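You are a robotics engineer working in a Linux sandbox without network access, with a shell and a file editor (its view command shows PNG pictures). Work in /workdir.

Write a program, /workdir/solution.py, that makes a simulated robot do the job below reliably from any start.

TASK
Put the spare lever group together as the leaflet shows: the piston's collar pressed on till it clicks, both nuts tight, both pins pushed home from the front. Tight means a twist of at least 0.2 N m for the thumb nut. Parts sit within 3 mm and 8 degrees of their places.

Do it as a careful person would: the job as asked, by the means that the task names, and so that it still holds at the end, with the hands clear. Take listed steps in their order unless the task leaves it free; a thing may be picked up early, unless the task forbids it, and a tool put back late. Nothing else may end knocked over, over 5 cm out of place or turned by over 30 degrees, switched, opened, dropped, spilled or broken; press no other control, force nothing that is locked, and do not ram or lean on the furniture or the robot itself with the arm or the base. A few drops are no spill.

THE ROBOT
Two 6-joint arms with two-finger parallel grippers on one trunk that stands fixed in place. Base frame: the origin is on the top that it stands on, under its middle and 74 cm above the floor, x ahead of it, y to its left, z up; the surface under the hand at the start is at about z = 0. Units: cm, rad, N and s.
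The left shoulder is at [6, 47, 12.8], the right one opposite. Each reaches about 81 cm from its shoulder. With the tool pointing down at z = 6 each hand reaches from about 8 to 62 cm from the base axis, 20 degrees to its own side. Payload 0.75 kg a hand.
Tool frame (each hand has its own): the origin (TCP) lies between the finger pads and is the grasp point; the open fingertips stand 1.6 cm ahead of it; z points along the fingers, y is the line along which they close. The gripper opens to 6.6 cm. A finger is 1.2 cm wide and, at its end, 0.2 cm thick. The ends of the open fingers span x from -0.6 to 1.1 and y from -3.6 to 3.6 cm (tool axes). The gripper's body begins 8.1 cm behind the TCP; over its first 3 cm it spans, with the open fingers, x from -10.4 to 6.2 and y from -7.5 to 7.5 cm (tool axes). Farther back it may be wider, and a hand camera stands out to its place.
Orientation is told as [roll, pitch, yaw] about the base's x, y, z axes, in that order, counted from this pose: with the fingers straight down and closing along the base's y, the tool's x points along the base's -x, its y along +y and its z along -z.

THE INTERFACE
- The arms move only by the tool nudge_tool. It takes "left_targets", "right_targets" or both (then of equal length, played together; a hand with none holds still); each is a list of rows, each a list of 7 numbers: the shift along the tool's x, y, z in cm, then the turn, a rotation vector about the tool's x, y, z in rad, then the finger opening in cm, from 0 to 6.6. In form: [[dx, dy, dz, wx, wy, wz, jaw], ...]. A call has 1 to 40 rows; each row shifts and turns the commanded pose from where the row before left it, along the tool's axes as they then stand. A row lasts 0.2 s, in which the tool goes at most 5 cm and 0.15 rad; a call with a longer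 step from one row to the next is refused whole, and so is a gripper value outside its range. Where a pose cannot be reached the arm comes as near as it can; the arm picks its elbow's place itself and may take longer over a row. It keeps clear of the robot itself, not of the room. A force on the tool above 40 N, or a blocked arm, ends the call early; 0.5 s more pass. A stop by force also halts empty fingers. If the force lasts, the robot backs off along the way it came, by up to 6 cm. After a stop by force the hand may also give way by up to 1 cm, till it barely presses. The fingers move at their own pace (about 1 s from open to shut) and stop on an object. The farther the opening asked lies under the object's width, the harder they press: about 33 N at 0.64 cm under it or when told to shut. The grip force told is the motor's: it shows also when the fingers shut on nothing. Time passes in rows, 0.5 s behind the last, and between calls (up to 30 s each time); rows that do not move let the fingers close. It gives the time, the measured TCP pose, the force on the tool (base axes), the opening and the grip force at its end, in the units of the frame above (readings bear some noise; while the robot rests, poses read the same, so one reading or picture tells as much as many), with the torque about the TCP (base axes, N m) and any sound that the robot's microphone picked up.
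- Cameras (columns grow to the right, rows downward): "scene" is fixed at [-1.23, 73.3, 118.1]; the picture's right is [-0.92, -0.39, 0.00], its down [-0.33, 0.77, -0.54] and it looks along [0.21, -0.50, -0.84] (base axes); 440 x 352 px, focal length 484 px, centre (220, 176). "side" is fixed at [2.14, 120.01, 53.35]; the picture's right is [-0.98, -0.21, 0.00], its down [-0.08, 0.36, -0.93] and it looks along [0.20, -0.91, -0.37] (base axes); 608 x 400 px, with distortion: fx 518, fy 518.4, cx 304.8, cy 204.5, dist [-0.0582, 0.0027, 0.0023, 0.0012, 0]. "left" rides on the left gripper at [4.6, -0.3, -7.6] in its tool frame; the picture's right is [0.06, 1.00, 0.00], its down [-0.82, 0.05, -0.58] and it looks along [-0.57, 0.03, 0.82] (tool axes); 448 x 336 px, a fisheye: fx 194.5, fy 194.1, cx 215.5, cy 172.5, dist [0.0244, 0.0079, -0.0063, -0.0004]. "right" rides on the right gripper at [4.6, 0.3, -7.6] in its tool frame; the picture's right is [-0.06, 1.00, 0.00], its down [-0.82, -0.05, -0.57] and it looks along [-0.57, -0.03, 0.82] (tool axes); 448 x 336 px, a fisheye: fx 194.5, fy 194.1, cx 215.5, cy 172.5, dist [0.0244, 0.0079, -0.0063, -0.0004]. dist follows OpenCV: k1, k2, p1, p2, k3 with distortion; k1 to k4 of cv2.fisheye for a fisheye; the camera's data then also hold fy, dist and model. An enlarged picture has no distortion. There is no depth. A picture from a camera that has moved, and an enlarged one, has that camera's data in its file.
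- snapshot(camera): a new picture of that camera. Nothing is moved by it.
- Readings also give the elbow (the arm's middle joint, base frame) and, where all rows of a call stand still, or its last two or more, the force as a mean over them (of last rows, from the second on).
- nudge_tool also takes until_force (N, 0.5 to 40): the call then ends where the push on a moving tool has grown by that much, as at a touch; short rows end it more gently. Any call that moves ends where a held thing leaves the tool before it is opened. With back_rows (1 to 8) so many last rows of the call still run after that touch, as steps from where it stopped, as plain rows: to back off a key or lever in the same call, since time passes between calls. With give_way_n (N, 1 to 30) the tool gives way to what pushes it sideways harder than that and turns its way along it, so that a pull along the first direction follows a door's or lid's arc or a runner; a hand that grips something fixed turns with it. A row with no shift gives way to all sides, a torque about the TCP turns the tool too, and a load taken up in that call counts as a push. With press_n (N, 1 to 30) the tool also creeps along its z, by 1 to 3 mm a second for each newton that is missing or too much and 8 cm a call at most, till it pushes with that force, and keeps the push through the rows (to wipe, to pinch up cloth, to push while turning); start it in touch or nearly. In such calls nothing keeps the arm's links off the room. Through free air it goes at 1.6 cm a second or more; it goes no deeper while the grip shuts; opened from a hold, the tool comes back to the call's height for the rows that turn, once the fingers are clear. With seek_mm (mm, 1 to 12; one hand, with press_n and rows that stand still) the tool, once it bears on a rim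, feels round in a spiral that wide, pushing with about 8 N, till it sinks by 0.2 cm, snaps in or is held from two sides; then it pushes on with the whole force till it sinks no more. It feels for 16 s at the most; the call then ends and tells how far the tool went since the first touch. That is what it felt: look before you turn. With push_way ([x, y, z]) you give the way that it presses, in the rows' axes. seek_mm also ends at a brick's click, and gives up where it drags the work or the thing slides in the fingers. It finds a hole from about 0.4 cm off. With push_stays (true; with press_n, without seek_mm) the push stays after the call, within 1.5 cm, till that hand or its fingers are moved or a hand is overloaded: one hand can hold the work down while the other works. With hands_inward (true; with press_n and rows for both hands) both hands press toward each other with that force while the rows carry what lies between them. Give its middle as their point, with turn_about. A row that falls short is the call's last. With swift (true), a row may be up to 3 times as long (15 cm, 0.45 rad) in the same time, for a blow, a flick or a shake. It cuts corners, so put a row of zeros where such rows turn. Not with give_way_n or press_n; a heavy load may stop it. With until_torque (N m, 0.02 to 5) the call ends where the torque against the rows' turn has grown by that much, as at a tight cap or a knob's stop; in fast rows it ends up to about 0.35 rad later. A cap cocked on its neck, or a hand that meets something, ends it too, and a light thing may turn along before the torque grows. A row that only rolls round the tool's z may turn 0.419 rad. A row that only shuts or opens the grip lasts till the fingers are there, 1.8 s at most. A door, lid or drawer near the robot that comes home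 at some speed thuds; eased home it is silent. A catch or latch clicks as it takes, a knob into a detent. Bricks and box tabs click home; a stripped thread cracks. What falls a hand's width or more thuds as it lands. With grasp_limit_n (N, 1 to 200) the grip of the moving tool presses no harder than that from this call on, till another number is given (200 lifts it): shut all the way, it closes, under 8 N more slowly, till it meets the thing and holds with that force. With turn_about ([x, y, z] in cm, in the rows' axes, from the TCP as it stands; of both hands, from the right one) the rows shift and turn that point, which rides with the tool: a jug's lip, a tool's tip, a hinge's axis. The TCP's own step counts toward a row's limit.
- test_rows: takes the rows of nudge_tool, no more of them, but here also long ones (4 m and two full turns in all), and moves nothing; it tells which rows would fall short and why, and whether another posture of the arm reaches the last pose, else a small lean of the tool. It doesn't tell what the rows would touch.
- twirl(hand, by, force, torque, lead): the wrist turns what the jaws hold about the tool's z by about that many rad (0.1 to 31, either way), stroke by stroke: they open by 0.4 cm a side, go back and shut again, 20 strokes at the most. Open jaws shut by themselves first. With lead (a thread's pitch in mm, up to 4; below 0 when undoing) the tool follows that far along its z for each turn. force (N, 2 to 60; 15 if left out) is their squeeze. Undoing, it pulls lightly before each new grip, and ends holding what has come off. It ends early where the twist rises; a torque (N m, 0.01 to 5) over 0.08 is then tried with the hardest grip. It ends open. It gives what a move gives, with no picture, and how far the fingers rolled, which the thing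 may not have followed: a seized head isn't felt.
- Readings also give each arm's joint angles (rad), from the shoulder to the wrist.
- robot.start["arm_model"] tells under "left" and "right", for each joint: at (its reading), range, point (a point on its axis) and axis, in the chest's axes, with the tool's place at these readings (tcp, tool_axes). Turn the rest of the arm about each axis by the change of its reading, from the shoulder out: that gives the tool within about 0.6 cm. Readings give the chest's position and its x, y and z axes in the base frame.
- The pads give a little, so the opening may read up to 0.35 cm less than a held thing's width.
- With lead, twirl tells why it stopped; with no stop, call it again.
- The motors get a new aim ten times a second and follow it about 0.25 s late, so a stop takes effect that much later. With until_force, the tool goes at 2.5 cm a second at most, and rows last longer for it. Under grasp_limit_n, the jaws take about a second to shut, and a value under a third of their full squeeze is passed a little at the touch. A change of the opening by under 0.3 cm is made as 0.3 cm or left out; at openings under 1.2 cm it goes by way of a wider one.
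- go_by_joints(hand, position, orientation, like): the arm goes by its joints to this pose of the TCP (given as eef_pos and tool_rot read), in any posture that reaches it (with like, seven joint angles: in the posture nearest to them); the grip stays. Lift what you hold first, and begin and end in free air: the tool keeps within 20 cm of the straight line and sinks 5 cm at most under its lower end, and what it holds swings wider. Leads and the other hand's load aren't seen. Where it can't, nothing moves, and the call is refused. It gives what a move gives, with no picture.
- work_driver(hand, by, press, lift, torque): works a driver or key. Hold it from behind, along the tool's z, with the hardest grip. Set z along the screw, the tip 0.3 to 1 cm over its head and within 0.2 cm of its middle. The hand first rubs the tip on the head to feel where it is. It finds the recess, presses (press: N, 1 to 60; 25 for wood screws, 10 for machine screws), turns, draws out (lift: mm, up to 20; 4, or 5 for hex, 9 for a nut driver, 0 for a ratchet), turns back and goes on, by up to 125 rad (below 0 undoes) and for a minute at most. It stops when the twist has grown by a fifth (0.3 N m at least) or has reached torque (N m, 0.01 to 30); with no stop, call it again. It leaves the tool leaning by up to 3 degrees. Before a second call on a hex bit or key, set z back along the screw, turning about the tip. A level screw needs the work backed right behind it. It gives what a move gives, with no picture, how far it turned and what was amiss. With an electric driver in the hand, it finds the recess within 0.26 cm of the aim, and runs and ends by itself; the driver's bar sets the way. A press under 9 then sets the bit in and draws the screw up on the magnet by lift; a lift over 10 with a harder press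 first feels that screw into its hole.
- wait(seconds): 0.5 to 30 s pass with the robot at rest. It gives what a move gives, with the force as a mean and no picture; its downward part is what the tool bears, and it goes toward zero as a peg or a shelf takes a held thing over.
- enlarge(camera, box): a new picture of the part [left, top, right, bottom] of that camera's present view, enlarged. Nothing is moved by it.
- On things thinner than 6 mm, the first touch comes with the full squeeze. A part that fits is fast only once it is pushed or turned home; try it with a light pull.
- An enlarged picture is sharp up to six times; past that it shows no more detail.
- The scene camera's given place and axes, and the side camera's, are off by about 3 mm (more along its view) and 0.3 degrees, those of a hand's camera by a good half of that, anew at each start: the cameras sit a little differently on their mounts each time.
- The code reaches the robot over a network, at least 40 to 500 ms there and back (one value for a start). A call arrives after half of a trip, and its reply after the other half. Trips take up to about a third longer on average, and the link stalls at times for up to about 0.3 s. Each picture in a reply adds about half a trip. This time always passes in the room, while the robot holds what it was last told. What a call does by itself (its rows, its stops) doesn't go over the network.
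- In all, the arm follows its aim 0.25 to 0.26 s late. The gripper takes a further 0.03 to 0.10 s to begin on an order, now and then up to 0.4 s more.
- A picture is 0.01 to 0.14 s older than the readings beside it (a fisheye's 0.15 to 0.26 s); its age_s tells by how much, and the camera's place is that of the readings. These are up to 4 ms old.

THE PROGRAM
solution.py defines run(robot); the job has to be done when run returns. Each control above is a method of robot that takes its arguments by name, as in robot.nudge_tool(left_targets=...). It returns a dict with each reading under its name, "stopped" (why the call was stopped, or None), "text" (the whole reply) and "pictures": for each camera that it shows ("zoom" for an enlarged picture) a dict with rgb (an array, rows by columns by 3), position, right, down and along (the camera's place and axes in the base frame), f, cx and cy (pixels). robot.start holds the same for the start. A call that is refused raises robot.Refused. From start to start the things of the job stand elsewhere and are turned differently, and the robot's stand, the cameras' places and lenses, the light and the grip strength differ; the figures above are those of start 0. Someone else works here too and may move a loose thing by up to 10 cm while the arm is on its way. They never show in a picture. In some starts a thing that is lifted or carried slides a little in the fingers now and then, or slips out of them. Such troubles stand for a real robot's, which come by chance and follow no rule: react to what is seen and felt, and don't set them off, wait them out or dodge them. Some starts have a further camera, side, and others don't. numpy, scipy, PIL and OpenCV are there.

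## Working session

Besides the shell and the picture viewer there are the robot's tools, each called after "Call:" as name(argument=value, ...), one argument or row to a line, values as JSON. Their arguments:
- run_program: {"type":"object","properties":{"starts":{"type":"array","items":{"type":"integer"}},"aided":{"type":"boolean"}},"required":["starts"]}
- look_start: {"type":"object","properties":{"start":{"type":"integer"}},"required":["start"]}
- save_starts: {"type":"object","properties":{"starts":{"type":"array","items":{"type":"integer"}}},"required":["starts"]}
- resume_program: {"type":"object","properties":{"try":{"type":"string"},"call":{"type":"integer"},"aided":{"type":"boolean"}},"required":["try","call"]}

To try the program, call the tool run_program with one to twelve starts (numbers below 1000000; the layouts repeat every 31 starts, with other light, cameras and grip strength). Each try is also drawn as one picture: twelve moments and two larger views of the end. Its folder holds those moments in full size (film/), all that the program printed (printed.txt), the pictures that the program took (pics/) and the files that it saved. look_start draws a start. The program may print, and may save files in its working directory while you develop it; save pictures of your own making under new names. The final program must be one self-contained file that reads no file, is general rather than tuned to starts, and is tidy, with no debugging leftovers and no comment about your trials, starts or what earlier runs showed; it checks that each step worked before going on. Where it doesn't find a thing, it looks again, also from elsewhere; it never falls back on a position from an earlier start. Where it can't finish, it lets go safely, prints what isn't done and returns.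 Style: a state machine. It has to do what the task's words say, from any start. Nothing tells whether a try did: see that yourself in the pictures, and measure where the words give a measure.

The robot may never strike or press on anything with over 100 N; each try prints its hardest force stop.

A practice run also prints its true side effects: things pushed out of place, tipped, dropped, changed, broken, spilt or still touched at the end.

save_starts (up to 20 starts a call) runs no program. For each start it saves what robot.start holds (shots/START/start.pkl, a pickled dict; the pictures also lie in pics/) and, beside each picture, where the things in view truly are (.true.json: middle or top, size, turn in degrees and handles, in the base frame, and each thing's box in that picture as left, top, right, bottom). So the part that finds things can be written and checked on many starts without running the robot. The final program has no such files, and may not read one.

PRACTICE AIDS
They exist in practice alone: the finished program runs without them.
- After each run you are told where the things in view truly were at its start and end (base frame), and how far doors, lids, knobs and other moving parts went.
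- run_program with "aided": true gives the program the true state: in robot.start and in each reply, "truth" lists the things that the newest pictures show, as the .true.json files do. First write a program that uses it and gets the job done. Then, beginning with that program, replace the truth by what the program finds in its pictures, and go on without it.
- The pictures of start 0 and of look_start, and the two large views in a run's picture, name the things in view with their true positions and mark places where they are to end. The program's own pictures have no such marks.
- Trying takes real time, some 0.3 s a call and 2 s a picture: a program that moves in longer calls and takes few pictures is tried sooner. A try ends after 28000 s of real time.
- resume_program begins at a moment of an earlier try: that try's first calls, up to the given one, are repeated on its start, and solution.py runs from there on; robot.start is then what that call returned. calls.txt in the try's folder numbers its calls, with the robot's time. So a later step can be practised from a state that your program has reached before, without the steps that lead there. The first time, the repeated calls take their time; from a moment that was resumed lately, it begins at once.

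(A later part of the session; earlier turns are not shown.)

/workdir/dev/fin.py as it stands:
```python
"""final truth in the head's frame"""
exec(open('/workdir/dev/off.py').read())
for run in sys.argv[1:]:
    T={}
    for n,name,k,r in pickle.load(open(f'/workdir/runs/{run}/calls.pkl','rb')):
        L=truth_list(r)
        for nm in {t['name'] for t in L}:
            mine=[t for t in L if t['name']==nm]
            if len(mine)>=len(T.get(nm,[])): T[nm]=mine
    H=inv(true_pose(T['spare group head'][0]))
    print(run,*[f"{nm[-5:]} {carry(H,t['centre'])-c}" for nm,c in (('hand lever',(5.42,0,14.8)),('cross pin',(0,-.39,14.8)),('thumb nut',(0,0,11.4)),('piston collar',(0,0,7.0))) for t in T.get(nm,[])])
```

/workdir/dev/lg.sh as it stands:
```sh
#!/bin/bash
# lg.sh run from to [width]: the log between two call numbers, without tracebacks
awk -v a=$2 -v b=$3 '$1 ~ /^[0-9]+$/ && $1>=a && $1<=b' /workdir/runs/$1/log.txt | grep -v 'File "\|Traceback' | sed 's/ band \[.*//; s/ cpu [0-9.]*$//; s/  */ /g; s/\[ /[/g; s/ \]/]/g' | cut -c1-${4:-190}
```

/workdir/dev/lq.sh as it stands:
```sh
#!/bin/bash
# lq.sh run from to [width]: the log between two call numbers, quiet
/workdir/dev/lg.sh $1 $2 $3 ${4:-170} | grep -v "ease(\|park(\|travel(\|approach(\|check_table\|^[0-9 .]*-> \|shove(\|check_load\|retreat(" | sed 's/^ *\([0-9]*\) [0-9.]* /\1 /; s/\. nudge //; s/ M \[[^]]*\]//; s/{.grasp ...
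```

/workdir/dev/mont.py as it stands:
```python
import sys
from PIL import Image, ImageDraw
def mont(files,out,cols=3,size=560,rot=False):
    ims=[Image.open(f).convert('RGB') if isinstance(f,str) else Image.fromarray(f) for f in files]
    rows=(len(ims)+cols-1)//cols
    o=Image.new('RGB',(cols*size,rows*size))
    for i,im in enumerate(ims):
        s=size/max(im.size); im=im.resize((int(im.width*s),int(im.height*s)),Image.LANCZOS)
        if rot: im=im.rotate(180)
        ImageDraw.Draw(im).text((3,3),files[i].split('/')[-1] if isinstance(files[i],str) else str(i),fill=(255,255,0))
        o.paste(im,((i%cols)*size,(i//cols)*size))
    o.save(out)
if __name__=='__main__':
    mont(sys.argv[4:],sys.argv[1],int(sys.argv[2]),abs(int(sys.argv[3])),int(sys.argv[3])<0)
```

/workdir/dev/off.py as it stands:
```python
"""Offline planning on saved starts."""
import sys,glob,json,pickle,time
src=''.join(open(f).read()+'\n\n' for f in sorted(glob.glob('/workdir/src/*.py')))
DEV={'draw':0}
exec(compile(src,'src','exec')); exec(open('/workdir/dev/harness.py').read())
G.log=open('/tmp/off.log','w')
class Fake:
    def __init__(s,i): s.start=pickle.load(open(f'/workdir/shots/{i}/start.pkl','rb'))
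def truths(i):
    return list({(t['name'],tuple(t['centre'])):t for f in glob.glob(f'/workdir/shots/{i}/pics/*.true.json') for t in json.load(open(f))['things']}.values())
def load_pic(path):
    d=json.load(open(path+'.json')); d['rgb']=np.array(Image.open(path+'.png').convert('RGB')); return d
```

Call:
run_program(
  starts=[2,5,6,7,9,10,11,14,23,1],
  aided=true,
)

```text
start 2: the program ran to its end; ended at 1399 s after 849 calls; force stops 0; side effects: none; picture: runs/047_start2/film.png
truly, at the start (base frame, cm): spare group head middle [32.9, 3.6, 7.9], turned -80.0 degrees; cylinder liner middle [21.7, 38.0, 3.2], turned -173.0 degrees; piston middle [49.1, 34.1, 6.4], turned -100.0 degrees; piston seal middle [36.0, 32.9, 0.4], turned 53.0 degrees; piston seal middle [14.2, 13.0, 0.4], turned 42.0 degrees; spacer ring middle [47.2, 20.2, 0.4], turned -112.0 degrees; cylinder cover middle [24.7, -17.2, 2.3], turned -91.0 degrees; hand lever middle [36.1, -23.9, 3.9], turned -91.0 degrees; cross pin middle [27.5, -26.7, 3.4], turned -91.0 degrees; cross pin middle [27.4, -31.7, 3.4], turned -91.0 degrees; piston collar middle [39.5, 22.7, 0.8], turned -121.0 degrees; thumb nut middle [17.3, -24.8, 1.6], turned 13.0 degrees; thumb nut middle [17.5, -32.1, 1.6], turned -91.0 degrees; parts board middle [27.1, -23.7, 2.4], turned -91.0 degrees; lever group leaflet middle [64.5, 4.0, 13.3], turned -89.0 degrees; mill crank middle [41.6, 49.2, 16.3], turned -90.0 degrees
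truly, at the end (base frame, cm): spare group head middle [32.9, 3.6, 7.9], turned -79.0 degrees; cylinder liner middle [32.1, 7.6, 6.4], turned 168.0 degrees; piston middle [32.1, 7.5, 9.4], turned 100.0 degrees; piston seal middle [32.1, 7.6, 5.8], turned 31.0 degrees; piston seal middle [32.1, 7.5, 4.2], turned 77.0 degrees; spacer ring middle [32.1, 7.5, 5.0], turned -103.0 degrees; cylinder cover middle [32.1, 7.5, 10.1], turned 100.0 degrees; hand lever middle [33.1, 2.2, 14.8], turned -80.0 degrees; cross pin middle [30.8, 12.2, 14.8], turned -75.0 degrees; cross pin middle [31.7, 7.5, 14.8], turned -75.0 degrees; piston collar middle [32.1, 7.5, 7.1], turned -141.0 degrees; thumb nut middle [36.7, 8.4, 11.4], turned 166.0 degrees; thumb nut middle [27.6, 6.7, 11.4], turned -97.0 degrees; mill crank middle [41.6, 49.2, 16.3], turned -90.0 degrees; crank nut middle [41.6, 53.4, 16.3], turned -90.0 degrees; mill hopper middle [41.6, 53.4, 11.5], turned -90.0 degrees
[239] T: put the second seal on: the seal is not where it was
[849] The lever group is put together.
calls 849 t 1398.7 real 1030 cpu 70

start 5: the program ran to its end; ended at 1606 s after 817 calls; force stops 0; side effects: none; picture: runs/047_start5/film.png
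truly, at the start (base frame, cm): spare group head middle [36.8, -7.1, 7.9], turned 12.0 degrees; cylinder liner middle [37.6, 12.2, 3.2], turned 84.0 degrees; piston middle [43.6, 23.6, 6.4], turned -108.0 degrees; piston seal middle [21.6, 22.0, 0.4], turned 66.0 degrees; piston seal middle [13.9, 1.3, 0.4], turned -15.0 degrees; spacer ring middle [30.5, 26.8, 0.4], turned 137.0 degrees; cylinder cover middle [35.6, -24.0, 2.3], turned -95.0 degrees; hand lever middle [46.5, -31.5, 3.9], turned -95.0 degrees; cross pin middle [37.7, -33.7, 3.4], turned -95.0 degrees; cross pin middle [37.3, -38.7, 3.4], turned -95.0 degrees; piston collar middle [25.7, 14.2, 0.8], turned -96.0 degrees; thumb nut middle [26.0, -31.9, 1.6], turned 175.0 degrees; thumb nut middle [27.4, -38.4, 1.6], turned -95.0 degrees; crank nut middle [41.6, 43.4, 16.3], turned -90.0 degrees; mill crank middle [41.6, 39.2, 16.3], turned -90.0 degrees; mill hopper middle [41.6, 43.4, 11.5], turned -90.0 degrees
truly, at the end (base frame, cm): spare group head middle [36.8, -7.1, 7.9], turned 12.0 degrees; cylinder liner middle [32.9, -7.9, 6.4], turned 157.0 degrees; piston middle [33.0, -7.9, 9.4], turned 12.0 degrees; piston seal middle [32.9, -7.9, 4.2], turned -146.0 degrees; piston seal middle [32.9, -7.9, 5.8], turned -76.0 degrees; spacer ring middle [33.0, -7.9, 5.0], turned -75.0 degrees; cylinder cover middle [33.0, -7.9, 10.1], turned -168.0 degrees; hand lever middle [38.2, -6.7, 14.8], turned 12.0 degrees; cross pin middle [28.3, -9.3, 14.8], turned 13.0 degrees; cross pin middle [33.1, -8.3, 14.8], turned 11.0 degrees; piston collar middle [33.0, -7.9, 7.1], turned -53.0 degrees; thumb nut middle [33.9, -12.4, 11.4], turned 124.0 degrees; thumb nut middle [32.0, -3.4, 11.4], turned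 -87.0 degrees; crank nut middle [41.6, 43.4, 16.3], turned -90.0 degrees; mill crank middle [41.6, 39.2, 16.3], turned -90.0 degrees; mill hopper middle [41.6, 43.4, 11.5], turned -90.0 degrees
[191] T: put the first seal on: the grip on the seal is 4.16 cm wide
[243] T: put the spacer ring on: the left arm stopped in row 11 (left hand): the held thing left the tool; the commanded pose is now the
[246] T: put the spacer ring on: the left arm fell short
[817] The lever group is put together.
calls 817 t 1605.4 real 1102 cpu 71

start 6: the program ran to its end; ended at 139 s after 118 calls; force stops 0; side effects: none; picture: runs/047_start6/film.png
truly, at the start (base frame, cm): spare group head middle [23.3, -0.9, 7.9], turned -154.0 degrees; cylinder liner middle [38.3, 18.1, 3.2], turned 11.0 degrees; piston middle [42.7, 27.5, 6.4], turned -118.0 degrees; piston seal middle [15.1, 18.6, 0.4], turned 135.0 degrees; piston seal middle [41.1, -0.8, 0.4], turned 45.0 degrees; spacer ring middle [25.9, 31.8, 0.4], turned 49.0 degrees; cylinder cover middle [22.0, -18.7, 2.3], turned -96.0 degrees; hand lever middle [32.8, -26.4, 3.9], turned -96.0 degrees; cross pin middle [23.9, -28.4, 3.4], turned -96.0 degrees; cross pin middle [23.4, -33.4, 3.4], turned -96.0 degrees; piston collar middle [25.2, 15.9, 0.8], turned -120.0 degrees; thumb nut middle [14.2, -26.9, 1.6], turned -96.0 degrees; thumb nut middle [13.6, -32.9, 1.6], turned -96.0 degrees; crank nut middle [36.6, 48.4, 16.3], turned -90.0 degrees; mill crank middle [36.6, 44.2, 16.3], turned -90.0 degrees; mill hopper middle [36.6, 48.4, 11.5], turned -90.0 degrees
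truly, at the end (base frame, cm): spare group head middle [23.3, -0.9, 7.9], turned -154.0 degrees; cylinder liner middle [26.9, 0.8, 6.4], turned -143.0 degrees; piston middle [42.7, 27.5, 6.4], turned -118.0 degrees; piston seal middle [15.1, 18.6, 0.4], turned 135.0 degrees; piston seal middle [41.1, -0.8, 0.4], turned 45.0 degrees; spacer ring middle [25.9, 31.8, 0.4], turned 49.0 degrees; cylinder cover middle [22.0, -18.7, 2.3], turned -96.0 degrees; hand lever middle [32.8, -26.4, 3.9], turned -96.0 degrees; cross pin middle [23.9, -28.4, 3.4], turned -96.0 degrees; cross pin middle [23.4, -33.4, 3.4], turned -96.0 degrees; piston collar middle [25.2, 15.9, 0.8], turned -120.0 degrees; thumb nut middle [14.2, -26.9, 1.6], turned -96.0 degrees; thumb nut middle [13.6, -32.9, 1.6], turned -96.0 degrees; parts board middle [23.9, -25.4, 2.4], turned -96.0 degrees; lever group leaflet middle [58.5, -4.7, 13.3], turned -91.0 degrees; mill crank middle [36.6, 44.2, 16.3], turned -90.0 degrees
[118] The liner is not in its place; taking it again.
[118] T: put the liner in: no grip for the liner
Traceback (most recent call last):
  File "solution.py", line 2730, in run
    job.run()
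    ~~~~~~~^^
  File "solution.py", line 2424, in run
    self.state = self.state()
                 ~~~~~~~~~~^^
  File "solution.py", line 2717, in g
    try: r=f(self)
           ~^^^^^^
  File "solution.py", line 2481, in check
    cell, step, arm = self.cell, self.step, self.move.arm
                                            ^^^^^^^^^^^^^
AttributeError: 'NoneType' object has no attribute 'arm'

calls 118 t 138.9 real 151 cpu 31

start 7: the program ran to its end; ended at 1735 s after 889 calls; force stops 0; side effects: none; picture: runs/047_start7/film.png
truly, at the start (base frame, cm): spare group head middle [38.2, -10.4, 7.9], turned -2.0 degrees; cylinder liner middle [20.1, -7.7, 3.2], turned 103.0 degrees; piston middle [47.6, 24.2, 6.4], turned -82.0 degrees; piston seal middle [35.2, 18.1, 0.4], turned 108.0 degrees; piston seal middle [36.8, 26.3, 0.4], turned 78.0 degrees; spacer ring middle [24.6, 9.3, 0.4], turned -165.0 degrees; cylinder cover middle [36.3, -29.2, 2.3], turned -90.0 degrees; hand lever middle [47.8, -35.7, 3.9], turned -90.0 degrees; cross pin middle [39.2, -38.7, 3.4], turned -90.0 degrees; cross pin middle [39.3, -43.7, 3.4], turned -90.0 degrees; piston collar middle [38.1, 4.8, 0.8], turned -103.0 degrees; thumb nut middle [29.0, -36.3, 1.6], turned -150.0 degrees; thumb nut middle [29.7, -46.2, 1.6], turned 47.0 degrees; crank nut middle [41.6, 43.4, 16.3], turned -90.0 degrees; mill crank middle [41.6, 39.2, 16.3], turned -90.0 degrees; mill hopper middle [41.6, 43.4, 11.5], turned -90.0 degrees
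truly, at the end (base frame, cm): spare group head middle [38.2, -10.4, 7.9], turned -3.0 degrees; cylinder liner middle [34.2, -10.2, 6.4], turned 102.0 degrees; piston middle [34.3, -10.2, 9.4], turned 178.0 degrees; piston seal middle [34.3, -10.2, 4.2], turned 37.0 degrees; piston seal middle [34.2, -10.2, 5.8], turned 33.0 degrees; spacer ring middle [34.3, -10.3, 5.0], turned -93.0 degrees; cylinder cover middle [34.3, -10.3, 10.1], turned 177.0 degrees; hand lever middle [39.6, -10.4, 14.8], turned -2.0 degrees; cross pin middle [29.4, -10.5, 14.8], turned -2.0 degrees; cross pin middle [34.2, -10.6, 14.8], turned 0.0 degrees; piston collar middle [34.3, -10.2, 7.1], turned -150.0 degrees; thumb nut middle [34.0, -14.9, 11.4], turned 134.0 degrees; thumb nut middle [34.4, -5.7, 11.4], turned 120.0 degrees; crank nut middle [41.6, 43.4, 16.3], turned -90.0 degrees; mill crank middle [41.6, 39.2, 16.3], turned -90.0 degrees; mill hopper middle [41.6, 43.4, 11.5], turned -90.0 degrees
[275] T: put the spacer ring on: the right arm stopped in row 4 (right hand): the held thing left the tool; the commanded pose is now th
[889] The lever group is put together.
calls 889 t 1734.6 real 1168 cpu 70

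start 9: the program ran to its end; ended at 194 s after 147 calls; force stops 0; side effects: none; picture: runs/047_start9/film.png
truly, at the start (base frame, cm): spare group head middle [32.7, -6.7, 7.9], turned -84.0 degrees; cylinder liner middle [19.4, 9.4, 3.2], turned 123.0 degrees; piston middle [39.7, 23.3, 6.4], turned -118.0 degrees; piston seal middle [19.2, -1.9, 0.4], turned -154.0 degrees; piston seal middle [10.3, 25.7, 0.4], turned -172.0 degrees; spacer ring middle [48.1, -1.4, 0.4], turned 65.0 degrees; cylinder cover middle [30.1, -25.4, 2.3], turned -89.0 degrees; hand lever middle [41.7, -31.7, 3.9], turned -89.0 degrees; cross pin middle [33.2, -34.8, 3.4], turned -89.0 degrees; cross pin middle [33.3, -39.8, 3.4], turned -89.0 degrees; piston collar middle [37.6, 8.9, 0.8], turned -92.0 degrees; thumb nut middle [23.3, -34.5, 1.6], turned -89.0 degrees; thumb nut middle [23.4, -40.5, 1.6], turned -89.0 degrees; crank nut middle [41.6, 43.4, 16.3], turned -90.0 degrees; mill crank middle [41.6, 39.2, 16.3], turned -90.0 degrees; mill hopper middle [41.6, 43.4, 11.5], turned -90.0 degrees
truly, at the end (base frame, cm): spare group head middle [32.7, -6.7, 7.9], turned -84.0 degrees; cylinder liner middle [32.3, -2.7, 6.4], turned 49.0 degrees; piston middle [39.7, 23.3, 6.4], turned -118.0 degrees; piston seal middle [19.2, -1.9, 0.4], turned -154.0 degrees; piston seal middle [10.3, 25.7, 0.4], turned -172.0 degrees; spacer ring middle [48.1, -1.4, 0.4], turned 65.0 degrees; cylinder cover middle [30.1, -25.4, 2.3], turned -89.0 degrees; hand lever middle [41.7, -31.7, 3.9], turned -89.0 degrees; cross pin middle [33.2, -34.8, 3.4], turned -89.0 degrees; cross pin middle [33.3, -39.8, 3.4], turned -89.0 degrees; piston collar middle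 [37.6, 8.9, 0.8], turned -92.0 degrees; thumb nut middle [23.3, -34.5, 1.6], turned -89.0 degrees; thumb nut middle [23.4, -40.5, 1.6], turned -89.0 degrees; crank nut middle [41.6, 43.4, 16.3], turned -90.0 degrees; mill crank middle [41.6, 39.2, 16.3], turned -90.0 degrees; mill hopper middle [41.6, 43.4, 11.5], turned -90.0 degrees
[97] T: put the liner in: the liner cannot be brought to its place in this grip
[98] T: put the liner in: the liner cannot be brought to its place in this grip
[144] The liner is not in its place; taking it again.
[144] T: put the liner in: no grip for the liner
[147] Not done: put the liner in; put the piston in; put the first seal on; put the spacer ring on; put the second seal on; put the coll
calls 147 t 194.1 real 179 cpu 32

start 10: the program ran to its end; ended at 1482 s after 947 calls; force stops 0; side effects: none; picture: runs/047_start10/film.png
truly, at the start (base frame, cm): spare group head middle [36.3, 4.2, 7.9], turned -90.0 degrees; cylinder liner middle [44.6, 23.1, 3.2], turned 109.0 degrees; piston middle [44.7, 34.3, 6.4], turned -83.0 degrees; piston seal middle [13.1, 35.5, 0.4], turned -31.0 degrees; piston seal middle [23.8, 10.5, 0.4], turned -175.0 degrees; spacer ring middle [22.0, 21.5, 0.4], turned 154.0 degrees; cylinder cover middle [30.3, -17.8, 2.3], turned -111.0 degrees; hand lever middle [38.6, -28.2, 3.9], turned -111.0 degrees; cross pin middle [29.5, -27.7, 3.4], turned -111.0 degrees; cross pin middle [27.7, -32.4, 3.4], turned -111.0 degrees; piston collar middle [33.5, 23.2, 0.8], turned -76.0 degrees; thumb nut middle [20.5, -23.6, 1.6], turned -111.0 degrees; thumb nut middle [18.8, -30.2, 1.6], turned -149.0 degrees; parts board middle [30.2, -24.8, 2.4], turned -111.0 degrees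; lever group leaflet middle [64.0, 4.4, 13.3], turned -90.0 degrees; mill crank middle [41.6, 49.2, 16.3], turned -90.0 degrees
truly, at the end (base frame, cm): spare group head middle [36.3, 4.2, 7.9], turned -90.0 degrees; cylinder liner middle [36.3, 8.2, 6.4], turned -145.0 degrees; piston middle [36.3, 8.2, 9.4], turned 90.0 degrees; piston seal middle [36.3, 8.2, 5.8], turned 101.0 degrees; piston seal middle [36.3, 8.2, 4.2], turned 65.0 degrees; spacer ring middle [36.3, 8.2, 5.0], turned 123.0 degrees; cylinder cover middle [36.3, 8.1, 10.1], turned 89.0 degrees; hand lever middle [36.3, 2.7, 14.8], turned -90.0 degrees; cross pin middle [35.9, 13.0, 14.8], turned -83.0 degrees; cross pin middle [35.9, 8.1, 14.8], turned -81.0 degrees; piston collar middle [36.3, 8.2, 7.1], turned -81.0 degrees; thumb nut middle [40.9, 8.2, 11.4], turned -26.0 degrees; thumb nut middle [31.7, 8.2, 11.4], turned -179.0 degrees; mill crank middle [41.6, 49.2, 16.3], turned -90.0 degrees; crank nut middle [41.6, 53.4, 16.3], turned -90.0 degrees; mill hopper middle [41.6, 53.4, 11.5], turned -90.0 degrees
[294] T: put the collar on: the left arm stopped in row 11 (left hand): the held thing left the tool; the commanded pose is now the meas
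[947] The lever group is put together.
calls 947 t 1482.2 real 1095 cpu 71

start 11: the program ran to its end; ended at 440 s after 405 calls; force stops 0; side effects: none; picture: runs/047_start11/film.png
truly, at the start (base frame, cm): spare group head middle [36.6, 6.1, 7.9], turned -93.0 degrees; cylinder liner middle [23.1, 9.8, 3.2], turned 133.0 degrees; piston middle [47.5, 33.5, 6.4], turned -79.0 degrees; piston seal middle [17.4, 31.2, 0.4], turned -158.0 degrees; piston seal middle [37.0, 33.2, 0.4], turned 134.0 degrees; spacer ring middle [49.0, 16.5, 0.4], turned 136.0 degrees; cylinder cover middle [31.5, -17.6, 2.3], turned -121.0 degrees; hand lever middle [37.9, -29.2, 3.9], turned -121.0 degrees; cross pin middle [29.1, -27.2, 3.4], turned -121.0 degrees; cross pin middle [26.5, -31.5, 3.4], turned -121.0 degrees; piston collar middle [27.3, 26.7, 0.8], turned -60.0 degrees; thumb nut middle [20.9, -21.7, 1.6], turned -121.0 degrees; thumb nut middle [17.2, -28.3, 1.6], turned -85.0 degrees; parts board middle [30.3, -24.5, 2.4], turned -121.0 degrees; lever group leaflet middle [64.1, 1.7, 13.3], turned -89.0 degrees; mill crank middle [41.6, 49.2, 16.3], turned -90.0 degrees
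truly, at the end (base frame, cm): spare group head middle [36.6, 6.1, 7.9], turned -93.0 degrees; cylinder liner middle [23.1, 9.8, 3.2], turned 133.0 degrees; piston middle [47.5, 33.5, 6.4], turned -79.0 degrees; piston seal middle [17.4, 31.2, 0.4], turned -158.0 degrees; piston seal middle [37.0, 33.2, 0.4], turned 134.0 degrees; spacer ring middle [49.0, 16.5, 0.4], turned 136.0 degrees; cylinder cover middle [31.5, -17.6, 2.3], turned -121.0 degrees; hand lever middle [37.9, -29.2, 3.9], turned -121.0 degrees; cross pin middle [29.1, -27.2, 3.4], turned -121.0 degrees; cross pin middle [26.5, -31.5, 3.4], turned -121.0 degrees; piston collar middle [27.3, 26.7, 0.8], turned -60.0 degrees; thumb nut middle [20.9, -21.7, 1.6], turned -121.0 degrees; thumb nut middle [17.2, -28.3, 1.6], turned -85.0 degrees; mill crank middle [41.6, 49.2, 16.3], turned -90.0 degrees; crank nut middle [41.6, 53.4, 16.3], turned -90.0 degrees; mill hopper middle [41.6, 53.4, 11.5], turned -90.0 degrees
[174] T: put the liner in: not found: thumb nut
[250] T: put the liner in: not found: thumb nut
[327] T: put the liner in: not found: thumb nut
[403] T: put the liner in: not found: thumb nut
[405] Not done: put the liner in; put the piston in; put the first seal on; put the spacer ring on; put the second seal on; put the coll
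calls 405 t 440.2 real 336 cpu 36

start 14: the program ran to its end; ended at 362 s after 412 calls; force stops 0; side effects: none; picture: runs/047_start14/film.png
truly, at the start (base frame, cm): spare group head middle [26.9, -8.4, 7.9], turned 7.0 degrees; cylinder liner middle [41.6, 5.4, 3.2], turned -69.0 degrees; piston middle [34.1, 23.3, 6.4], turned -94.0 degrees; piston seal middle [14.0, 16.2, 0.4], turned 80.0 degrees; piston seal middle [36.1, 15.5, 0.4], turned 126.0 degrees; spacer ring middle [46.5, -4.4, 0.4], turned -24.0 degrees; cylinder cover middle [27.6, -29.9, 2.3], turned -68.0 degrees; hand lever middle [40.7, -31.7, 3.9], turned -68.0 degrees; cross pin middle [33.9, -37.6, 3.4], turned -68.0 degrees; cross pin middle [35.8, -42.2, 3.4], turned -68.0 degrees; piston collar middle [45.0, 15.2, 0.8], turned -96.0 degrees; thumb nut middle [23.8, -39.6, 1.6], turned 154.0 degrees; thumb nut middle [26.8, -46.5, 1.6], turned -68.0 degrees; crank nut middle [41.6, 43.4, 16.3], turned -90.0 degrees; mill hopper middle [41.6, 43.4, 11.5], turned -90.0 degrees; mill crank middle [41.6, 39.2, 16.3], turned -90.0 degrees
truly, at the end (base frame, cm): spare group head middle [26.9, -8.4, 7.9], turned 7.0 degrees; cylinder liner middle [41.6, 5.4, 3.2], turned -69.0 degrees; piston middle [34.1, 23.3, 6.4], turned -94.0 degrees; piston seal middle [14.0, 16.2, 0.4], turned 80.0 degrees; piston seal middle [36.1, 15.5, 0.4], turned 126.0 degrees; spacer ring middle [46.5, -4.4, 0.4], turned -24.0 degrees; cylinder cover middle [27.6, -29.9, 2.3], turned -68.0 degrees; hand lever middle [40.7, -31.7, 3.9], turned -68.0 degrees; cross pin middle [33.9, -37.6, 3.4], turned -68.0 degrees; cross pin middle [35.8, -42.2, 3.4], turned -68.0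 degrees; piston collar middle [45.0, 15.2, 0.8], turned -96.0 degrees; thumb nut middle [23.8, -39.6, 1.6], turned 154.0 degrees; thumb nut middle [26.8, -46.5, 1.6], turned -68.0 degrees; crank nut middle [41.6, 43.4, 16.3], turned -90.0 degrees; mill crank middle [41.6, 39.2, 16.3], turned -90.0 degrees; mill hopper middle [41.6, 43.4, 11.5], turned -90.0 degrees
[182] T: put the liner in: not found: thumb nut
[258] T: put the liner in: not found: thumb nut
[334] T: put the liner in: not found: thumb nut
[411] T: put the liner in: not found: thumb nut
[412] Not done: put the liner in; put the piston in; put the first seal on; put the spacer ring on; put the second seal on; put the coll
calls 412 t 361.9 real 325 cpu 41

start 23: the program ran to its end; ended at 1486 s after 918 calls; force stops 0; side effects: none; picture: runs/047_start23/film.png
truly, at the start (base frame, cm): spare group head middle [35.9, -0.7, 7.9], turned -84.0 degrees; cylinder liner middle [49.5, -5.7, 3.2], turned -84.0 degrees; piston middle [45.9, 28.4, 6.4], turned -107.0 degrees; piston seal middle [28.1, 30.2, 0.4], turned -98.0 degrees; piston seal middle [19.8, 4.3, 0.4], turned 119.0 degrees; spacer ring middle [48.8, 4.2, 0.4], turned -83.0 degrees; cylinder cover middle [29.5, -24.6, 2.3], turned -104.0 degrees; hand lever middle [39.0, -33.8, 3.9], turned -104.0 degrees; cross pin middle [29.9, -34.5, 3.4], turned -104.0 degrees; cross pin middle [28.7, -39.3, 3.4], turned -104.0 degrees; piston collar middle [33.4, 18.5, 0.8], turned -104.0 degrees; thumb nut middle [22.4, -30.8, 1.6], turned -18.0 degrees; thumb nut middle [19.0, -37.4, 1.6], turned -104.0 degrees; crank nut middle [41.6, 43.4, 16.3], turned -90.0 degrees; mill crank middle [41.6, 39.2, 16.3], turned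 -90.0 degrees; mill hopper middle [41.6, 43.4, 11.5], turned -90.0 degrees
truly, at the end (base frame, cm): spare group head middle [35.9, -0.7, 7.9], turned -84.0 degrees; cylinder liner middle [35.5, 3.3, 6.4], turned -76.0 degrees; piston middle [35.4, 3.3, 9.4], turned 97.0 degrees; piston seal middle [35.5, 3.3, 5.8], turned 35.0 degrees; piston seal middle [35.4, 3.3, 4.2], turned -39.0 degrees; spacer ring middle [35.4, 3.3, 5.0], turned -136.0 degrees; cylinder cover middle [35.4, 3.2, 10.1], turned 96.0 degrees; hand lever middle [36.1, -2.1, 14.8], turned -84.0 degrees; cross pin middle [34.5, 8.0, 14.8], turned -79.0 degrees; cross pin middle [35.0, 3.2, 14.8], turned -74.0 degrees; piston collar middle [35.4, 3.3, 7.1], turned -121.0 degrees; thumb nut middle [40.0, 3.8, 11.4], turned 71.0 degrees; thumb nut middle [30.9, 2.8, 11.4], turned -73.0 degrees; crank nut middle [41.6, 43.4, 16.3], turned -90.0 degrees; mill crank middle [41.6, 39.2, 16.3], turned -90.0 degrees; mill hopper middle [41.6, 43.4, 11.5], turned -90.0 degrees
[408] The cover is not in its place; taking it again.
[474] T: start a thumb nut: the thumb nut is not where it was
[918] The lever group is put together.
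calls 918 t 1486.3 real 1132 cpu 77

start 1: the program ran to its end; ended at 1446 s after 850 calls; force stops 5, the hardest at 52 N; side effects: lg board tipped; lg pin1 is still touched; picture: runs/047_start1/film.png
truly, at the start (base frame, cm): spare group head middle [23.4, 8.9, 7.9], turned -102.0 degrees; cylinder liner middle [47.9, 23.4, 3.2], turned -120.0 degrees; piston middle [44.1, 35.9, 6.4], turned -99.0 degrees; piston seal middle [35.8, 41.3, 0.4], turned -61.0 degrees; piston seal middle [41.5, 12.2, 0.4], turned -153.0 degrees; spacer ring middle [25.0, 39.7, 0.4], turned 92.0 degrees; cylinder cover middle [36.4, -17.5, 2.3], turned -124.0 degrees; hand lever middle [42.3, -29.4, 3.9], turned -124.0 degrees; cross pin middle [33.5, -27.0, 3.4], turned -124.0 degrees; cross pin middle [30.7, -31.1, 3.4], turned -124.0 degrees; piston collar middle [37.1, 26.4, 0.8], turned -92.0 degrees; thumb nut middle [25.6, -21.1, 1.6], turned -124.0 degrees; thumb nut middle [20.6, -26.3, 1.6], turned 165.0 degrees; parts board middle [34.8, -24.3, 2.4], turned -124.0 degrees; lever group leaflet middle [64.2, 3.4, 13.3], turned -90.0 degrees; mill crank middle [41.6, 49.2, 16.3], turned -90.0 degrees
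truly, at the end (base frame, cm): spare group head middle [25.4, 13.0, 7.9], turned -95.0 degrees; cylinder liner middle [25.7, 17.0, 6.4], turned 5.0 degrees; piston middle [25.7, 17.0, 9.4], turned 86.0 degrees; piston seal middle [25.7, 17.0, 4.2], turned -19.0 degrees; piston seal middle [25.7, 17.0, 5.8], turned -172.0 degrees; spacer ring middle [25.7, 17.0, 5.0], turned 93.0 degrees; cylinder cover middle [25.7, 17.0, 10.1], turned 85.0 degrees; hand lever middle [25.3, 11.6, 14.8], turned -94.0 degrees; cross pin middle [25.4, 21.9, 14.8], turned -85.0 degrees; cross pin middle [24.5, -47.2, 28.3], turned 84.0 degrees; piston collar middle [25.7, 17.0, 7.1], turned -115.0 degrees; thumb nut middle [21.1, 17.4, 11.4], turned -128.0 degrees; thumb nut middle [30.3, 16.6, 11.4], turned -85.0 degrees; parts board middle [27.3, -48.9, 20.8], turned 140.0 degrees; mill crank middle [41.6, 49.2, 16.3], turned -90.0 degrees; crank nut middle [41.6, 53.4, 16.3], turned -90.0 degrees
[105] T: put the liner in: the liner is not where it was
[830] T: put a pin in: the right arm stopped in row 24 (right hand): the force on the tool passed its limit at 40 N (the readings are fr
[832] T: put a pin in: the right arm stopped in row 6 (right hand): the force on the tool passed its limit at 40 N (the readings are fro
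[835] T: put a pin in: the right arm stopped in row 12 (right hand): the arm was blocked (hand on something outside); the commanded pose
[837] T: put a pin in: the right arm stopped in row 6 (right hand): the force on the tool passed its limit at 47 N (the readings are fro
[842] T: put a pin in: the right arm stopped in row 4 (right hand): the force on the tool passed its limit at 48 N (the readings are fro
[847] T: put a pin in: the right arm stopped in row 5 (right hand): the force on the tool passed its limit at 52 N (the readings are fro
[850] Not done: put a pin in; push a pin home; push a pin home
calls 850 t 1446.1 real 1120 cpu 116
```

```bash
cd /workdir; dev/lq.sh 047_start6 105 119 190 | grep -av " [lr] [0-9]* pos" | tail -12; echo; dev/lq.sh 047_start9 84 99 190 | grep -av "^ *File\|^ *[~^]" | tail -26;  dev/lq.sh 047_start9 136 145 190 | grep -a "see\|STATE\|PLAN" | tail; python3 dev/fin.py 047_start2 047_start5 047_start7 047_start10 047_start23
```

```text
107 settled across 0.07 along 0.03 turn 0.4
114 let_go(left,_,_)
116 l 3 g200 pos [26.74 1.3 11.31] F [-0.9 3. -1.3] w 6.6 0.1 
116 withdraw(left,_)
117 STATE check | put the liner in | real 130
118 see group head OK score 0.68 n 481 chi 1.6 off [-0. 0.04 -0.02] [-0.1 -0.1 -0.1] sd 0.06 err [0.69 0. 0.03] tilt 0.1/0 yaw -154.1/-154.0
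118 see liner OK score 0.60 n 227 chi 1.6 off [0.03 -0.06 0.24] [-0.1 0. 0.] sd 0.27 err [0.65 0.04 -0.21] tilt 0.2/0 yaw 160.9/-143.0
118 PRINT The liner is not in its place; taking it again.
118 STATE fetch | put the liner in | real 131
118 PRINT Trouble while trying to put the liner in: no grip for the liner
118 STATE recover | put the liner in | real 151
118 STATE check | put the liner in | real 151

87 sight(right,liner)
88 see liner OK score 0.74 n 559 chi 4.8 off [-0.16 -0.2 0.11] [0.2 -0.2 -0.3] sd 0.23 err [-0.26 -0.15 -0.01] tilt 0.1/0 yaw -0.0/123.0
89 r 7 pos [19.31 9.75 8.66] F [0.5 2.7 3.] w 6.59 0.0 
89 settled across 0.00 along 0.11 turn 0.1
89 sight(right,liner)
90 see liner OK score 0.69 n 616 chi 1.4 off [-0.04 0.05 -0.] [-0.1 -0.2 -0.2] sd 0.11 err [-0.23 -0.15 -0.01] tilt 0.1/0 yaw -0.0/123.0
90 settled across 0.04 along 0.08 turn 0.2
91 r 3 pos [19.35 9.72 7.93] F [-0.3 2.3 3.9] w 6.59 0.1 
92 r 3 pos [19.35 9.79 7.46] F [0.9 2.3 3.2] w 6.59 0.1 
93 r 4 pos [19.37 9.84 6.69] F [0. 2.6 4.2] w 6.59 0.0 
93 settled across 0.09 along 0.03 turn 0.2
94 r 1 pos [19.34 9.69 6.44] F [0. 0.7 -1.1] w 6.59 0.1 
95 r 1 g200 pos [19.33 9.82 6.41] F [2.1 11.5 3.6] w 5.7 28.0 
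96 r 7 pos [19.26 9.69 9.51] F [0. -0.6 -5.2] w 5.7 28.0 
97 see liner OK score 0.60 n 632 chi 1.3 off [-0.08 0.03 -0.03] [-0.4 -0.3 -0.5] sd 0.19 err [-0.32 -0.1 0.02] tilt 0.6/0 yaw 75.1/122.0
97 PLAN right cost 0.44 grip 0.28 home
97 STATE fit | put the liner in | real 97
97 bring(right,_,_)
97 PRINT Trouble while trying to put the liner in: the liner cannot be brought to its place in this grip
97 STATE recover | put the liner in | real 97
98 r 3 pos [19.29 9.71 9.6] F [0.6 1.2 -5.6] w 5.7 28.1 
98 STATE fit | put the liner in | real 98
98 bring(right,_,_)
98 PRINT Trouble while trying to put the liner in: the liner cannot be brought to its place in this grip
98 STATE recover | put the liner in | real 98
99 r 3 pos [19.27 9.74 9.7] F [0.6 1.7 -4.] w 5.7 27.7 
143 STATE check | put the liner in | real 149
144 see group head OK score 0.85 n 604 chi 4.3 off [-0.02 -0.03 -0.16] [0.2 -0. -0.1] sd 0.08 err [-0.31 -0.09 0.02] tilt 0.1/0 yaw -84.4/-84.0
144 see liner OK score 0.60 n 361 chi 0.9 off [0.02 -0.03 0.23] [0.2 0.3 0.1] sd 0.30 err [-0.33 -0.12 -0.22] tilt 0.3/0 yaw -144.4/49.0
144 STATE fetch | put the liner in | real 150
144 STATE recover | put the liner in | real 172
144 STATE give_up | put the liner in | real 172
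144 STATE finish | put the liner in | real 172
047_start2 lever [-0.01 -0.07  0.  ] s pin [-4.84 -0.03  0.  ] s pin [-0.06 -0.04  0.  ] b nut [0.01 4.65 0.  ] b nut [-0.05 -4.61  0.  ] ollar [ 0.02 -0.04  0.1 ]
047_start5 lever [0.03 0.1  0.  ] s pin [-4.77  0.01  0.  ] s pin [ 0.13 -0.01  0.  ] b nut [ 0.06 -4.58  0.  ] b nut [0.07 4.62 0.  ] ollar [0.12 0.01 0.1 ]
047_start7 lever [-0.02  0.07  0.  ] s pin [-4.78 -0.17  0.  ] s pin [ 0.02 -0.02  0.  ] b nut [ 0.04 -4.71  0.  ] b nut [-0.04  4.49  0.  ] ollar [ 0.09 -0.    0.1 ]
047_start10 lever [0.08 0.   0.  ] s pin [-4.8  -0.01  0.  ] s pin [ 0.1  -0.01  0.  ] b nut [0.  4.6 0. ] b nut [ 0.  -4.6  0. ] ollar [0.  0.  0.1]
047_start23 lever [-0.01  0.05  0.  ] s pin [-4.8  -0.09  0.  ] s pin [ 0.03 -0.1   0.  ] b nut [-0.05  4.55  0.  ] b nut [-0.   -4.61  0.  ] ollar [-0.03 -0.08  0.1 ]
```

```bash
cd /workdir; for r in 047_start11 047_start14; do dev/lg.sh $r 0 100 170 | grep -a "thumb nut\|parts board" | head -24 | cut -c1-150; echo; done; grep -n "_spot\|def spot\|rate" dev/harness.py
```

```text
 18 27.8 seen_at_haunt(scene,parts board)
 18 27.8 spot(scene,parts board)
 19 27.8 rate scene parts board [30.13 -24.39] 0.43 edges 0.44
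 19 27.8 see parts board OK score 0.52 n 683 chi 0.4 off [-0.02 -0. 0.04] [-0.2 -0. -0.1] sd 5.04 
 26 27.8 seen_at_haunt(scene,thumb nut)
 26 27.8 spot(scene,thumb nut)
 27 27.8 spot(scene,thumb nut,parts board)
 27 27.8 rate scene thumb nut [20.32 -21.68] 0.73 edges 0.89
 28 27.8 rate scene thumb nut [20.36 -21.8] 0.76 edges 0.88
 28 27.8 see thumb nut OK score 0.89 n 39 chi 0.0 off [-0. -0.03 0.01] [0.1 -0.1 0.1] sd 5.00 err [-0.56 -0.11 0.01] tilt 0.0/0 yaw 0.0/-121.0
 28 27.8 seen_at_haunt(scene,thumb nut)
 28 27.8 spot(scene,thumb nut)
 29 27.8 spot(scene,thumb nut,parts board)
 30 27.8 seen_at_haunt(side,thumb nut)
 30 27.8 spot(side,thumb nut)
 31 27.8 spot(side,thumb nut,parts board)
 36 43.5 seen_at_haunt(left,thumb nut)
 36 43.5 spot(left,thumb nut)
 37 43.5 seen_at_haunt(scene,thumb nut)
 37 43.5 spot(scene,thumb nut)
 38 43.5 spot(scene,thumb nut,parts board)
 44 51.5 seen_at_haunt(left,thumb nut)
 44 51.5 spot(left,thumb nut)
 50 57.3 seen_at_haunt(left,thumb nut)

 16 18.3 seen_at_haunt(scene,parts board)
 16 18.3 spot(scene,parts board)
 17 18.3 rate scene parts board [32.06 -34.85] 0.43 edges 0.45
 17 18.3 see parts board OK score 0.53 n 666 chi 0.7 off [-0.01 -0.03 -0.03] [-0.2 -0.1 -0.] sd 5.08 
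 22 18.3 seen_at_haunt(scene,thumb nut)
 22 18.3 spot(scene,thumb nut)
 23 18.3 spot(scene,thumb nut,parts board)
 23 18.3 seen_at_haunt(scene,thumb nut)
 23 18.3 spot(scene,thumb nut)
 24 18.3 spot(scene,thumb nut,parts board)
 26 18.3 seen_at_haunt(side,thumb nut)
 26 18.3 spot(side,thumb nut)
 27 18.3 spot(side,thumb nut,parts board)
 27 18.3 rate side thumb nut [27.82 -45.79] 0.72 edges 0.79
 27 18.3 rate side thumb nut [24.88 -39.65] 0.16 edges 0.31
 27 18.3 rate side thumb nut [26.17 -43.87] 0.71 edges 0.78
 27 18.3 rate side thumb nut [31.25 -26.68] 0.02 edges 0.27
 28 18.3 rate side thumb nut [27.23 -46.39] 0.65 edges 0.71
 28 18.3 see thumb nut NONE
 29 18.3 rate side thumb nut [27.16 -45.99] 0.65 edges 0.71
 29 18.3 see thumb nut NONE
 29 18.3 seen_at_haunt(side,thumb nut)
 29 18.3 spot(side,thumb nut)
 30 18.3 spot(side,thumb nut,parts board)

143:_rate=Finder.rate
144:def rate(self,view,kind,pose,taken):
145:    r=_rate(self,view,kind,pose,taken)
146:    if view.picture.f[0]>view.camera.lens.f[0]*1.2 or DEV.get('rates'): say('   rate',view.camera.name,kind.name,pose[:2,3],f'{r[0]:.2f} edges {G.fit.score if G.fit else 0:.2f}')
148:Finder.rate=rate
```

```bash
cd /workdir; dev/lq.sh 047_start1 818 836 210 | grep -av "^ *File\|^ *[~^]" | cut -c1-170 | head -60
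```

```text
818 r 4 pos [24.36 -26.59 4.21] F [2.7 -1.3 0.] w 1.25 32.7 
819 r 3 pos [23.82 -26.31 4.21] F [2.1 1.6 0.2] w 1.25 32.6 
820 see pin OK score 0.47 n 113 chi 0.1 off [0. 0. -0.01] [-0.1 -0. 0.1] sd 0.09 err [0.12 -0.15 -0.09] tilt 89.8/91 yaw -49.1/-124.0
820 see parts board REJECTED score 0.34 n 186 chi 4.8 off [0.26 -1.05 -0.09] [0. 0. 0.] sd 0.50 err [2.52 -1.54 0.02] tilt 0.2/0 yaw -127.6/-127.0
820 sight(right,parts board)
821 see parts board REJECTED score 0.34 n 319 chi 15.3 off [0.28 1.94 0.38] [0. -0. 0.1] sd 0.51 err [2.52 -1.54 0.02] tilt 0.2/0 yaw -127.6/-127.0
822 see parts board OK score 0.79 n 321 chi 7.7 off [0.3 2.64 0.48] [0.2 0. -0.] sd 1.11 err [0.21 -0.19 0.02] tilt 0.2/0 yaw -127.6/-127.0
823 r 3 pos [23.2 -25.98 4.21] F [3.4 -1. -1.1] w 1.25 33.3 
824 r 3 pos [22.59 -25.69 4.21] F [2.5 -2. 0.] w 1.25 33.3 
825 r 3 pos [22. -25.22 4.23] F [1.7 0.1 -0.8] w 1.25 32.7 
826 r 3 pos [21.46 -24.91 4.24] F [1.4 1.1 1.] w 1.25 32.9 
827 see pin OK score 0.45 n 110 chi 0.3 off [0.01 -0. 0.02] [-0.6 0. 0.2] sd 0.09 err [0.09 -0.1 -0.07] tilt 90.0/91 yaw -47.5/-124.0
827 see parts board OK score 0.36 n 183 chi 5.5 off [0.27 -1.14 -0.13] [0.1 0. -0.2] sd 0.50 err [3.24 -2.4 0.02] tilt 0.2/0 yaw -127.4/-127.0
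828 r 5 pos [21.38 -24.92 6.71] F [1.8 0.9 -9.2] w 1.25 32.6 
829 see pin OK score 0.45 n 235 chi 1.3 off [-0.01 0.01 -0.09] [0.4 -0. 0.] sd 0.09 err [0.12 -0.08 -0.03] tilt 89.8/91 yaw -47.4/-124.0
829 PLAN right cost 1.03 grip 0.14 home
829 STATE fit | put a pin in | real 1079
829 bring(right,_,_)
830 r 32 pos [22.6 -0.94 22.] F [2.2 11.9 -1.2] w 1.25 33.4 ['stops so far: 1, the hardest at 40 N', 'stopped in row 24 (right hand): the force on the tool passed its lim
830 PRINT Trouble while trying to put a pin in: the right arm stopped in row 24 (right hand): the force on the tool passed its limit at 40 N (the readings are from after 
830 STATE recover | put a pin in | real 1084
831 r 3 pos [22.55 -1.05 21.94] F [1.4 11.3 -2.7] w 1.25 33.6 ['stops so far: 1, the hardest at 40 N'] 
831 STATE fit | put a pin in | real 1085
831 bring(right,_,_)
832 r 11 pos [25.31 0.28 22.18] F [1.8 7.4 -0.7] w 1.25 32.9 ['stops so far: 2, the hardest at 40 N', 'stopped in row 6 (right hand): the force on the tool passed its lim
832 PRINT Trouble while trying to put a pin in: the right arm stopped in row 6 (right hand): the force on the tool passed its limit at 40 N (the readings are from after t
832 STATE recover | put a pin in | real 1088
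833 r 3 pos [25.31 0.19 22.15] F [0.7 6.8 -1.7] w 1.25 33.1 ['stops so far: 2, the hardest at 40 N'] 
834 see pin OK score 0.44 n 231 chi 9.2 off [-0.04 0.03 -0.02] [1.2 0.4 -2.1] sd 0.07 err [0.25 -0.06 0.03] tilt 84.7/95 yaw -1.7/-101.0
835 r 40 pos [25.86 -1.25 21.45] F [0. -5. -3.2] w 1.29 32.6 ['stops so far: 3, the hardest at 40 N', 'stopped in row 12 (right hand): the arm was blocked (hand on someth
835 PRINT Trouble while trying to put a pin in: the right arm stopped in row 12 (right hand): the arm was blocked (hand on something outside); the commanded pose is now t
835 STATE recover | put a pin in | real 1096
836 r 3 pos [25.88 -1.28 21.43] F [-1.1 -6.1 -2.1] w 1.29 33.0 ['stops so far: 3, the hardest at 40 N'] 
836 STATE fit | put a pin in | real 1097
836 bring(right,_,_)
```

```bash
cd /workdir; for r in 047_start11 047_start14; do dev/lg.sh $r 30 185 170 | grep -a "thumb nut,parts\|rate.*nut\|see thumb\|see parts" | cut -c1-130 | head -22; echo; done; ls runs/047_start11/pics | head -70 | grep png | tr '\n' ' '
```

```text
 31 27.8 spot(side,thumb nut,parts board)
 38 43.5 spot(scene,thumb nut,parts board)
 52 57.3 spot(scene,thumb nut,parts board)
 65 72.5 spot(scene,thumb nut,parts board)
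 77 86.5 spot(scene,thumb nut,parts board)
 84 95.9 spot(scene,thumb nut,parts board)
 90 106.8 see parts board OK score 0.50 n 466 chi 2.5 off [-0.76 0.09 -0.3] [-0.6 -2.4 1.] sd 2.31 
 92 106.8 spot(right,thumb nut,parts board)
 94 106.8 spot(scene,thumb nut,parts board)
 97 114.0 see parts board REJECTED score 0.44 n 453 chi 0.4 off [0.06 0.08 -0.] [0. 0.1 0.1] sd 0.22 
 99 114.0 spot(right,thumb nut,parts board)
 102 114.0 spot(right,thumb nut,parts board)
 104 114.0 spot(scene,thumb nut,parts board)
 106 114.0 spot(side,thumb nut,parts board)
 114 124.8 spot(scene,thumb nut,parts board)
 129 139.6 spot(scene,thumb nut,parts board)
 141 153.7 spot(scene,thumb nut,parts board)
 154 168.3 spot(scene,thumb nut,parts board)
 161 177.7 spot(scene,thumb nut,parts board)
 166 187.4 see parts board REJECTED score 0.49 n 491 chi 0.3 off [-0.01 -0.01 -0.02] [-0. -0.1 -0.] sd 0.19 
 168 187.4 spot(right,thumb nut,parts board)
 170 187.4 spot(scene,thumb nut,parts board)

 30 18.3 spot(side,thumb nut,parts board)
 30 18.3 rate side thumb nut [27.82 -45.79] 0.73 edges 0.80
 30 18.3 rate side thumb nut [24.65 -38.02] 0.17 edges 0.35
 30 18.3 rate side thumb nut [25.11 -41.28] 0.13 edges 0.26
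 30 18.3 rate side thumb nut [26.17 -43.87] 0.72 edges 0.79
 30 18.3 rate side thumb nut [31.25 -26.68] 0.02 edges 0.27
 31 18.3 rate side thumb nut [27.23 -46.39] 0.66 edges 0.71
 31 18.3 see thumb nut NONE
 32 18.3 rate side thumb nut [27.16 -45.99] 0.64 edges 0.70
 32 18.3 see thumb nut NONE
 35 18.3 spot(scene,thumb nut,parts board)
 36 18.3 spot(scene,thumb nut,parts board)
 49 40.6 spot(scene,thumb nut,parts board)
 50 40.6 spot(scene,thumb nut,parts board)
 65 55.4 spot(scene,thumb nut,parts board)
 66 55.4 spot(scene,thumb nut,parts board)
 73 65.8 see parts board REJECTED score 0.50 n 408 chi 3.9 off [1.84 0.39 -0.35] [1. 1.2 3.1] sd 2.32 
 75 65.8 spot(right,thumb nut,parts board)
 75 65.8 rate right thumb nut [23.78 -37.45] 0.34 edges 0.81
 76 65.8 rate right thumb nut [23.84 -37.57] 0.67 edges 0.74
 76 65.8 see thumb nut OK score 0.75 n 53 chi 1.7 off [-0.22 -0.16 0.28] [-2.5 -0.9 -0.] sd 5.44 err [-1.64 2.83 -0.] tilt 0.0/0 y
 77 65.8 spot(right,thumb nut,parts board)

000_left.png 000_right.png 000_scene.png 000_side.png 005_zoom.png 008_zoom.png 010_zoom.png 015_zoom.png 018_zoom.png 020_zoom.png 021_scene.png 022_zoom.png 023_zoom.png 024_zoom.png 025_zoom.png 027_zoom.png 028_zoom.png 029_zoom.png 030_zoom.png 031_zoom.png 032_zoom.png 034_zoom.png 035_zoom.png 036_side.png 037_zoom.png 039_zoom.png 040_zoom.png 042_zoom.png 043_left.png 044_scene.png 045_zoom.png 049_zoom.png 050_zoom.png 051_zoom.png 052_left.png 
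```

```bash
cd /workdir; python3 dev/mont.py /tmp/m.png 2 520 runs/047_start11/v0019.jpg runs/047_start11/v0090.jpg runs/047_start14/v0017.jpg runs/047_start14/v0073.jpg; for r in runs/04[4-7]*; do echo -n "$(basename $r):$(grep -a 'rate.*parts board' $r/log.txt | head -3 | sed 's/.*\] //; s/ edges /\//' | tr '\n' ' ') "; done; echo;  for r in runs/04[4-7]*; do echo -n "$(grep -a 'rate.*group head' $r/log.txt | head -3 | sed 's/.*\] //; s/ edges /\//' | tr '\n' ' ')| "; done
```

```text
044_start0:0.64/0.65  044_start12:0.61/0.63  044_start17:0.59/0.61  044_start26:0.58/0.59  044_start4:0.63/0.65  044_start8:0.58/0.59  045_start12:0.61/0.63  045_start13:0.51/0.53  045_start17:0.59/0.61  045_start26:0.58/0.60  045_start27:0.51/0.52  045_start3:0.58/0.60  045_start4:0.63/0.65  045_start8:0.58/0.59  046_start1:0.54/0.56  046_start12:0.61/0.63  046_start13:0.51/0.53  046_start15:0.62/0.64  046_start20:0.59/0.60  046_start23:0.63/0.65  046_start24:0.59/0.60  046_start27:0.51/0.53  046_start3:0.59/0.60  046_start30:0.58/0.59  047_start1:0.53/0.56  047_start10:0.44/0.45  047_start11:0.43/0.44  047_start14:0.43/0.45  047_start2:0.59/0.61  047_start23:0.63/0.65  047_start5:0.57/0.59  047_start6:0.58/0.59  047_start7:0.57/0.58  047_start9:0.54/0.55  
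0.67/0.73 | 0.68/0.74 | 0.69/0.73 0.00/0.00 0.89/0.95 | 0.59/0.67 | 0.67/0.71 | 0.70/0.73 | 0.68/0.74 | 0.56/0.66 | 0.69/0.73 | 0.59/0.67 | 0.47/0.56 | 0.64/0.69 | 0.67/0.71 | 0.70/0.73 | 0.65/0.68 0.73/0.74 | 0.68/0.74 | 0.56/0.66 | 0.68/0.73 | 0.66/0.71 | 0.68/0.71 | 0.67/0.73 | 0.47/0.56 | 0.64/0.69 | 0.65/0.69 | 0.64/0.68 0.64/0.67 0.72/0.73 | 0.65/0.71 | 0.66/0.70 | 0.73/0.76 | 0.66/0.70 | 0.68/0.71 | 0.57/0.63 | 0.71/0.76 | 0.65/0.69 | 0.66/0.73 | 
```

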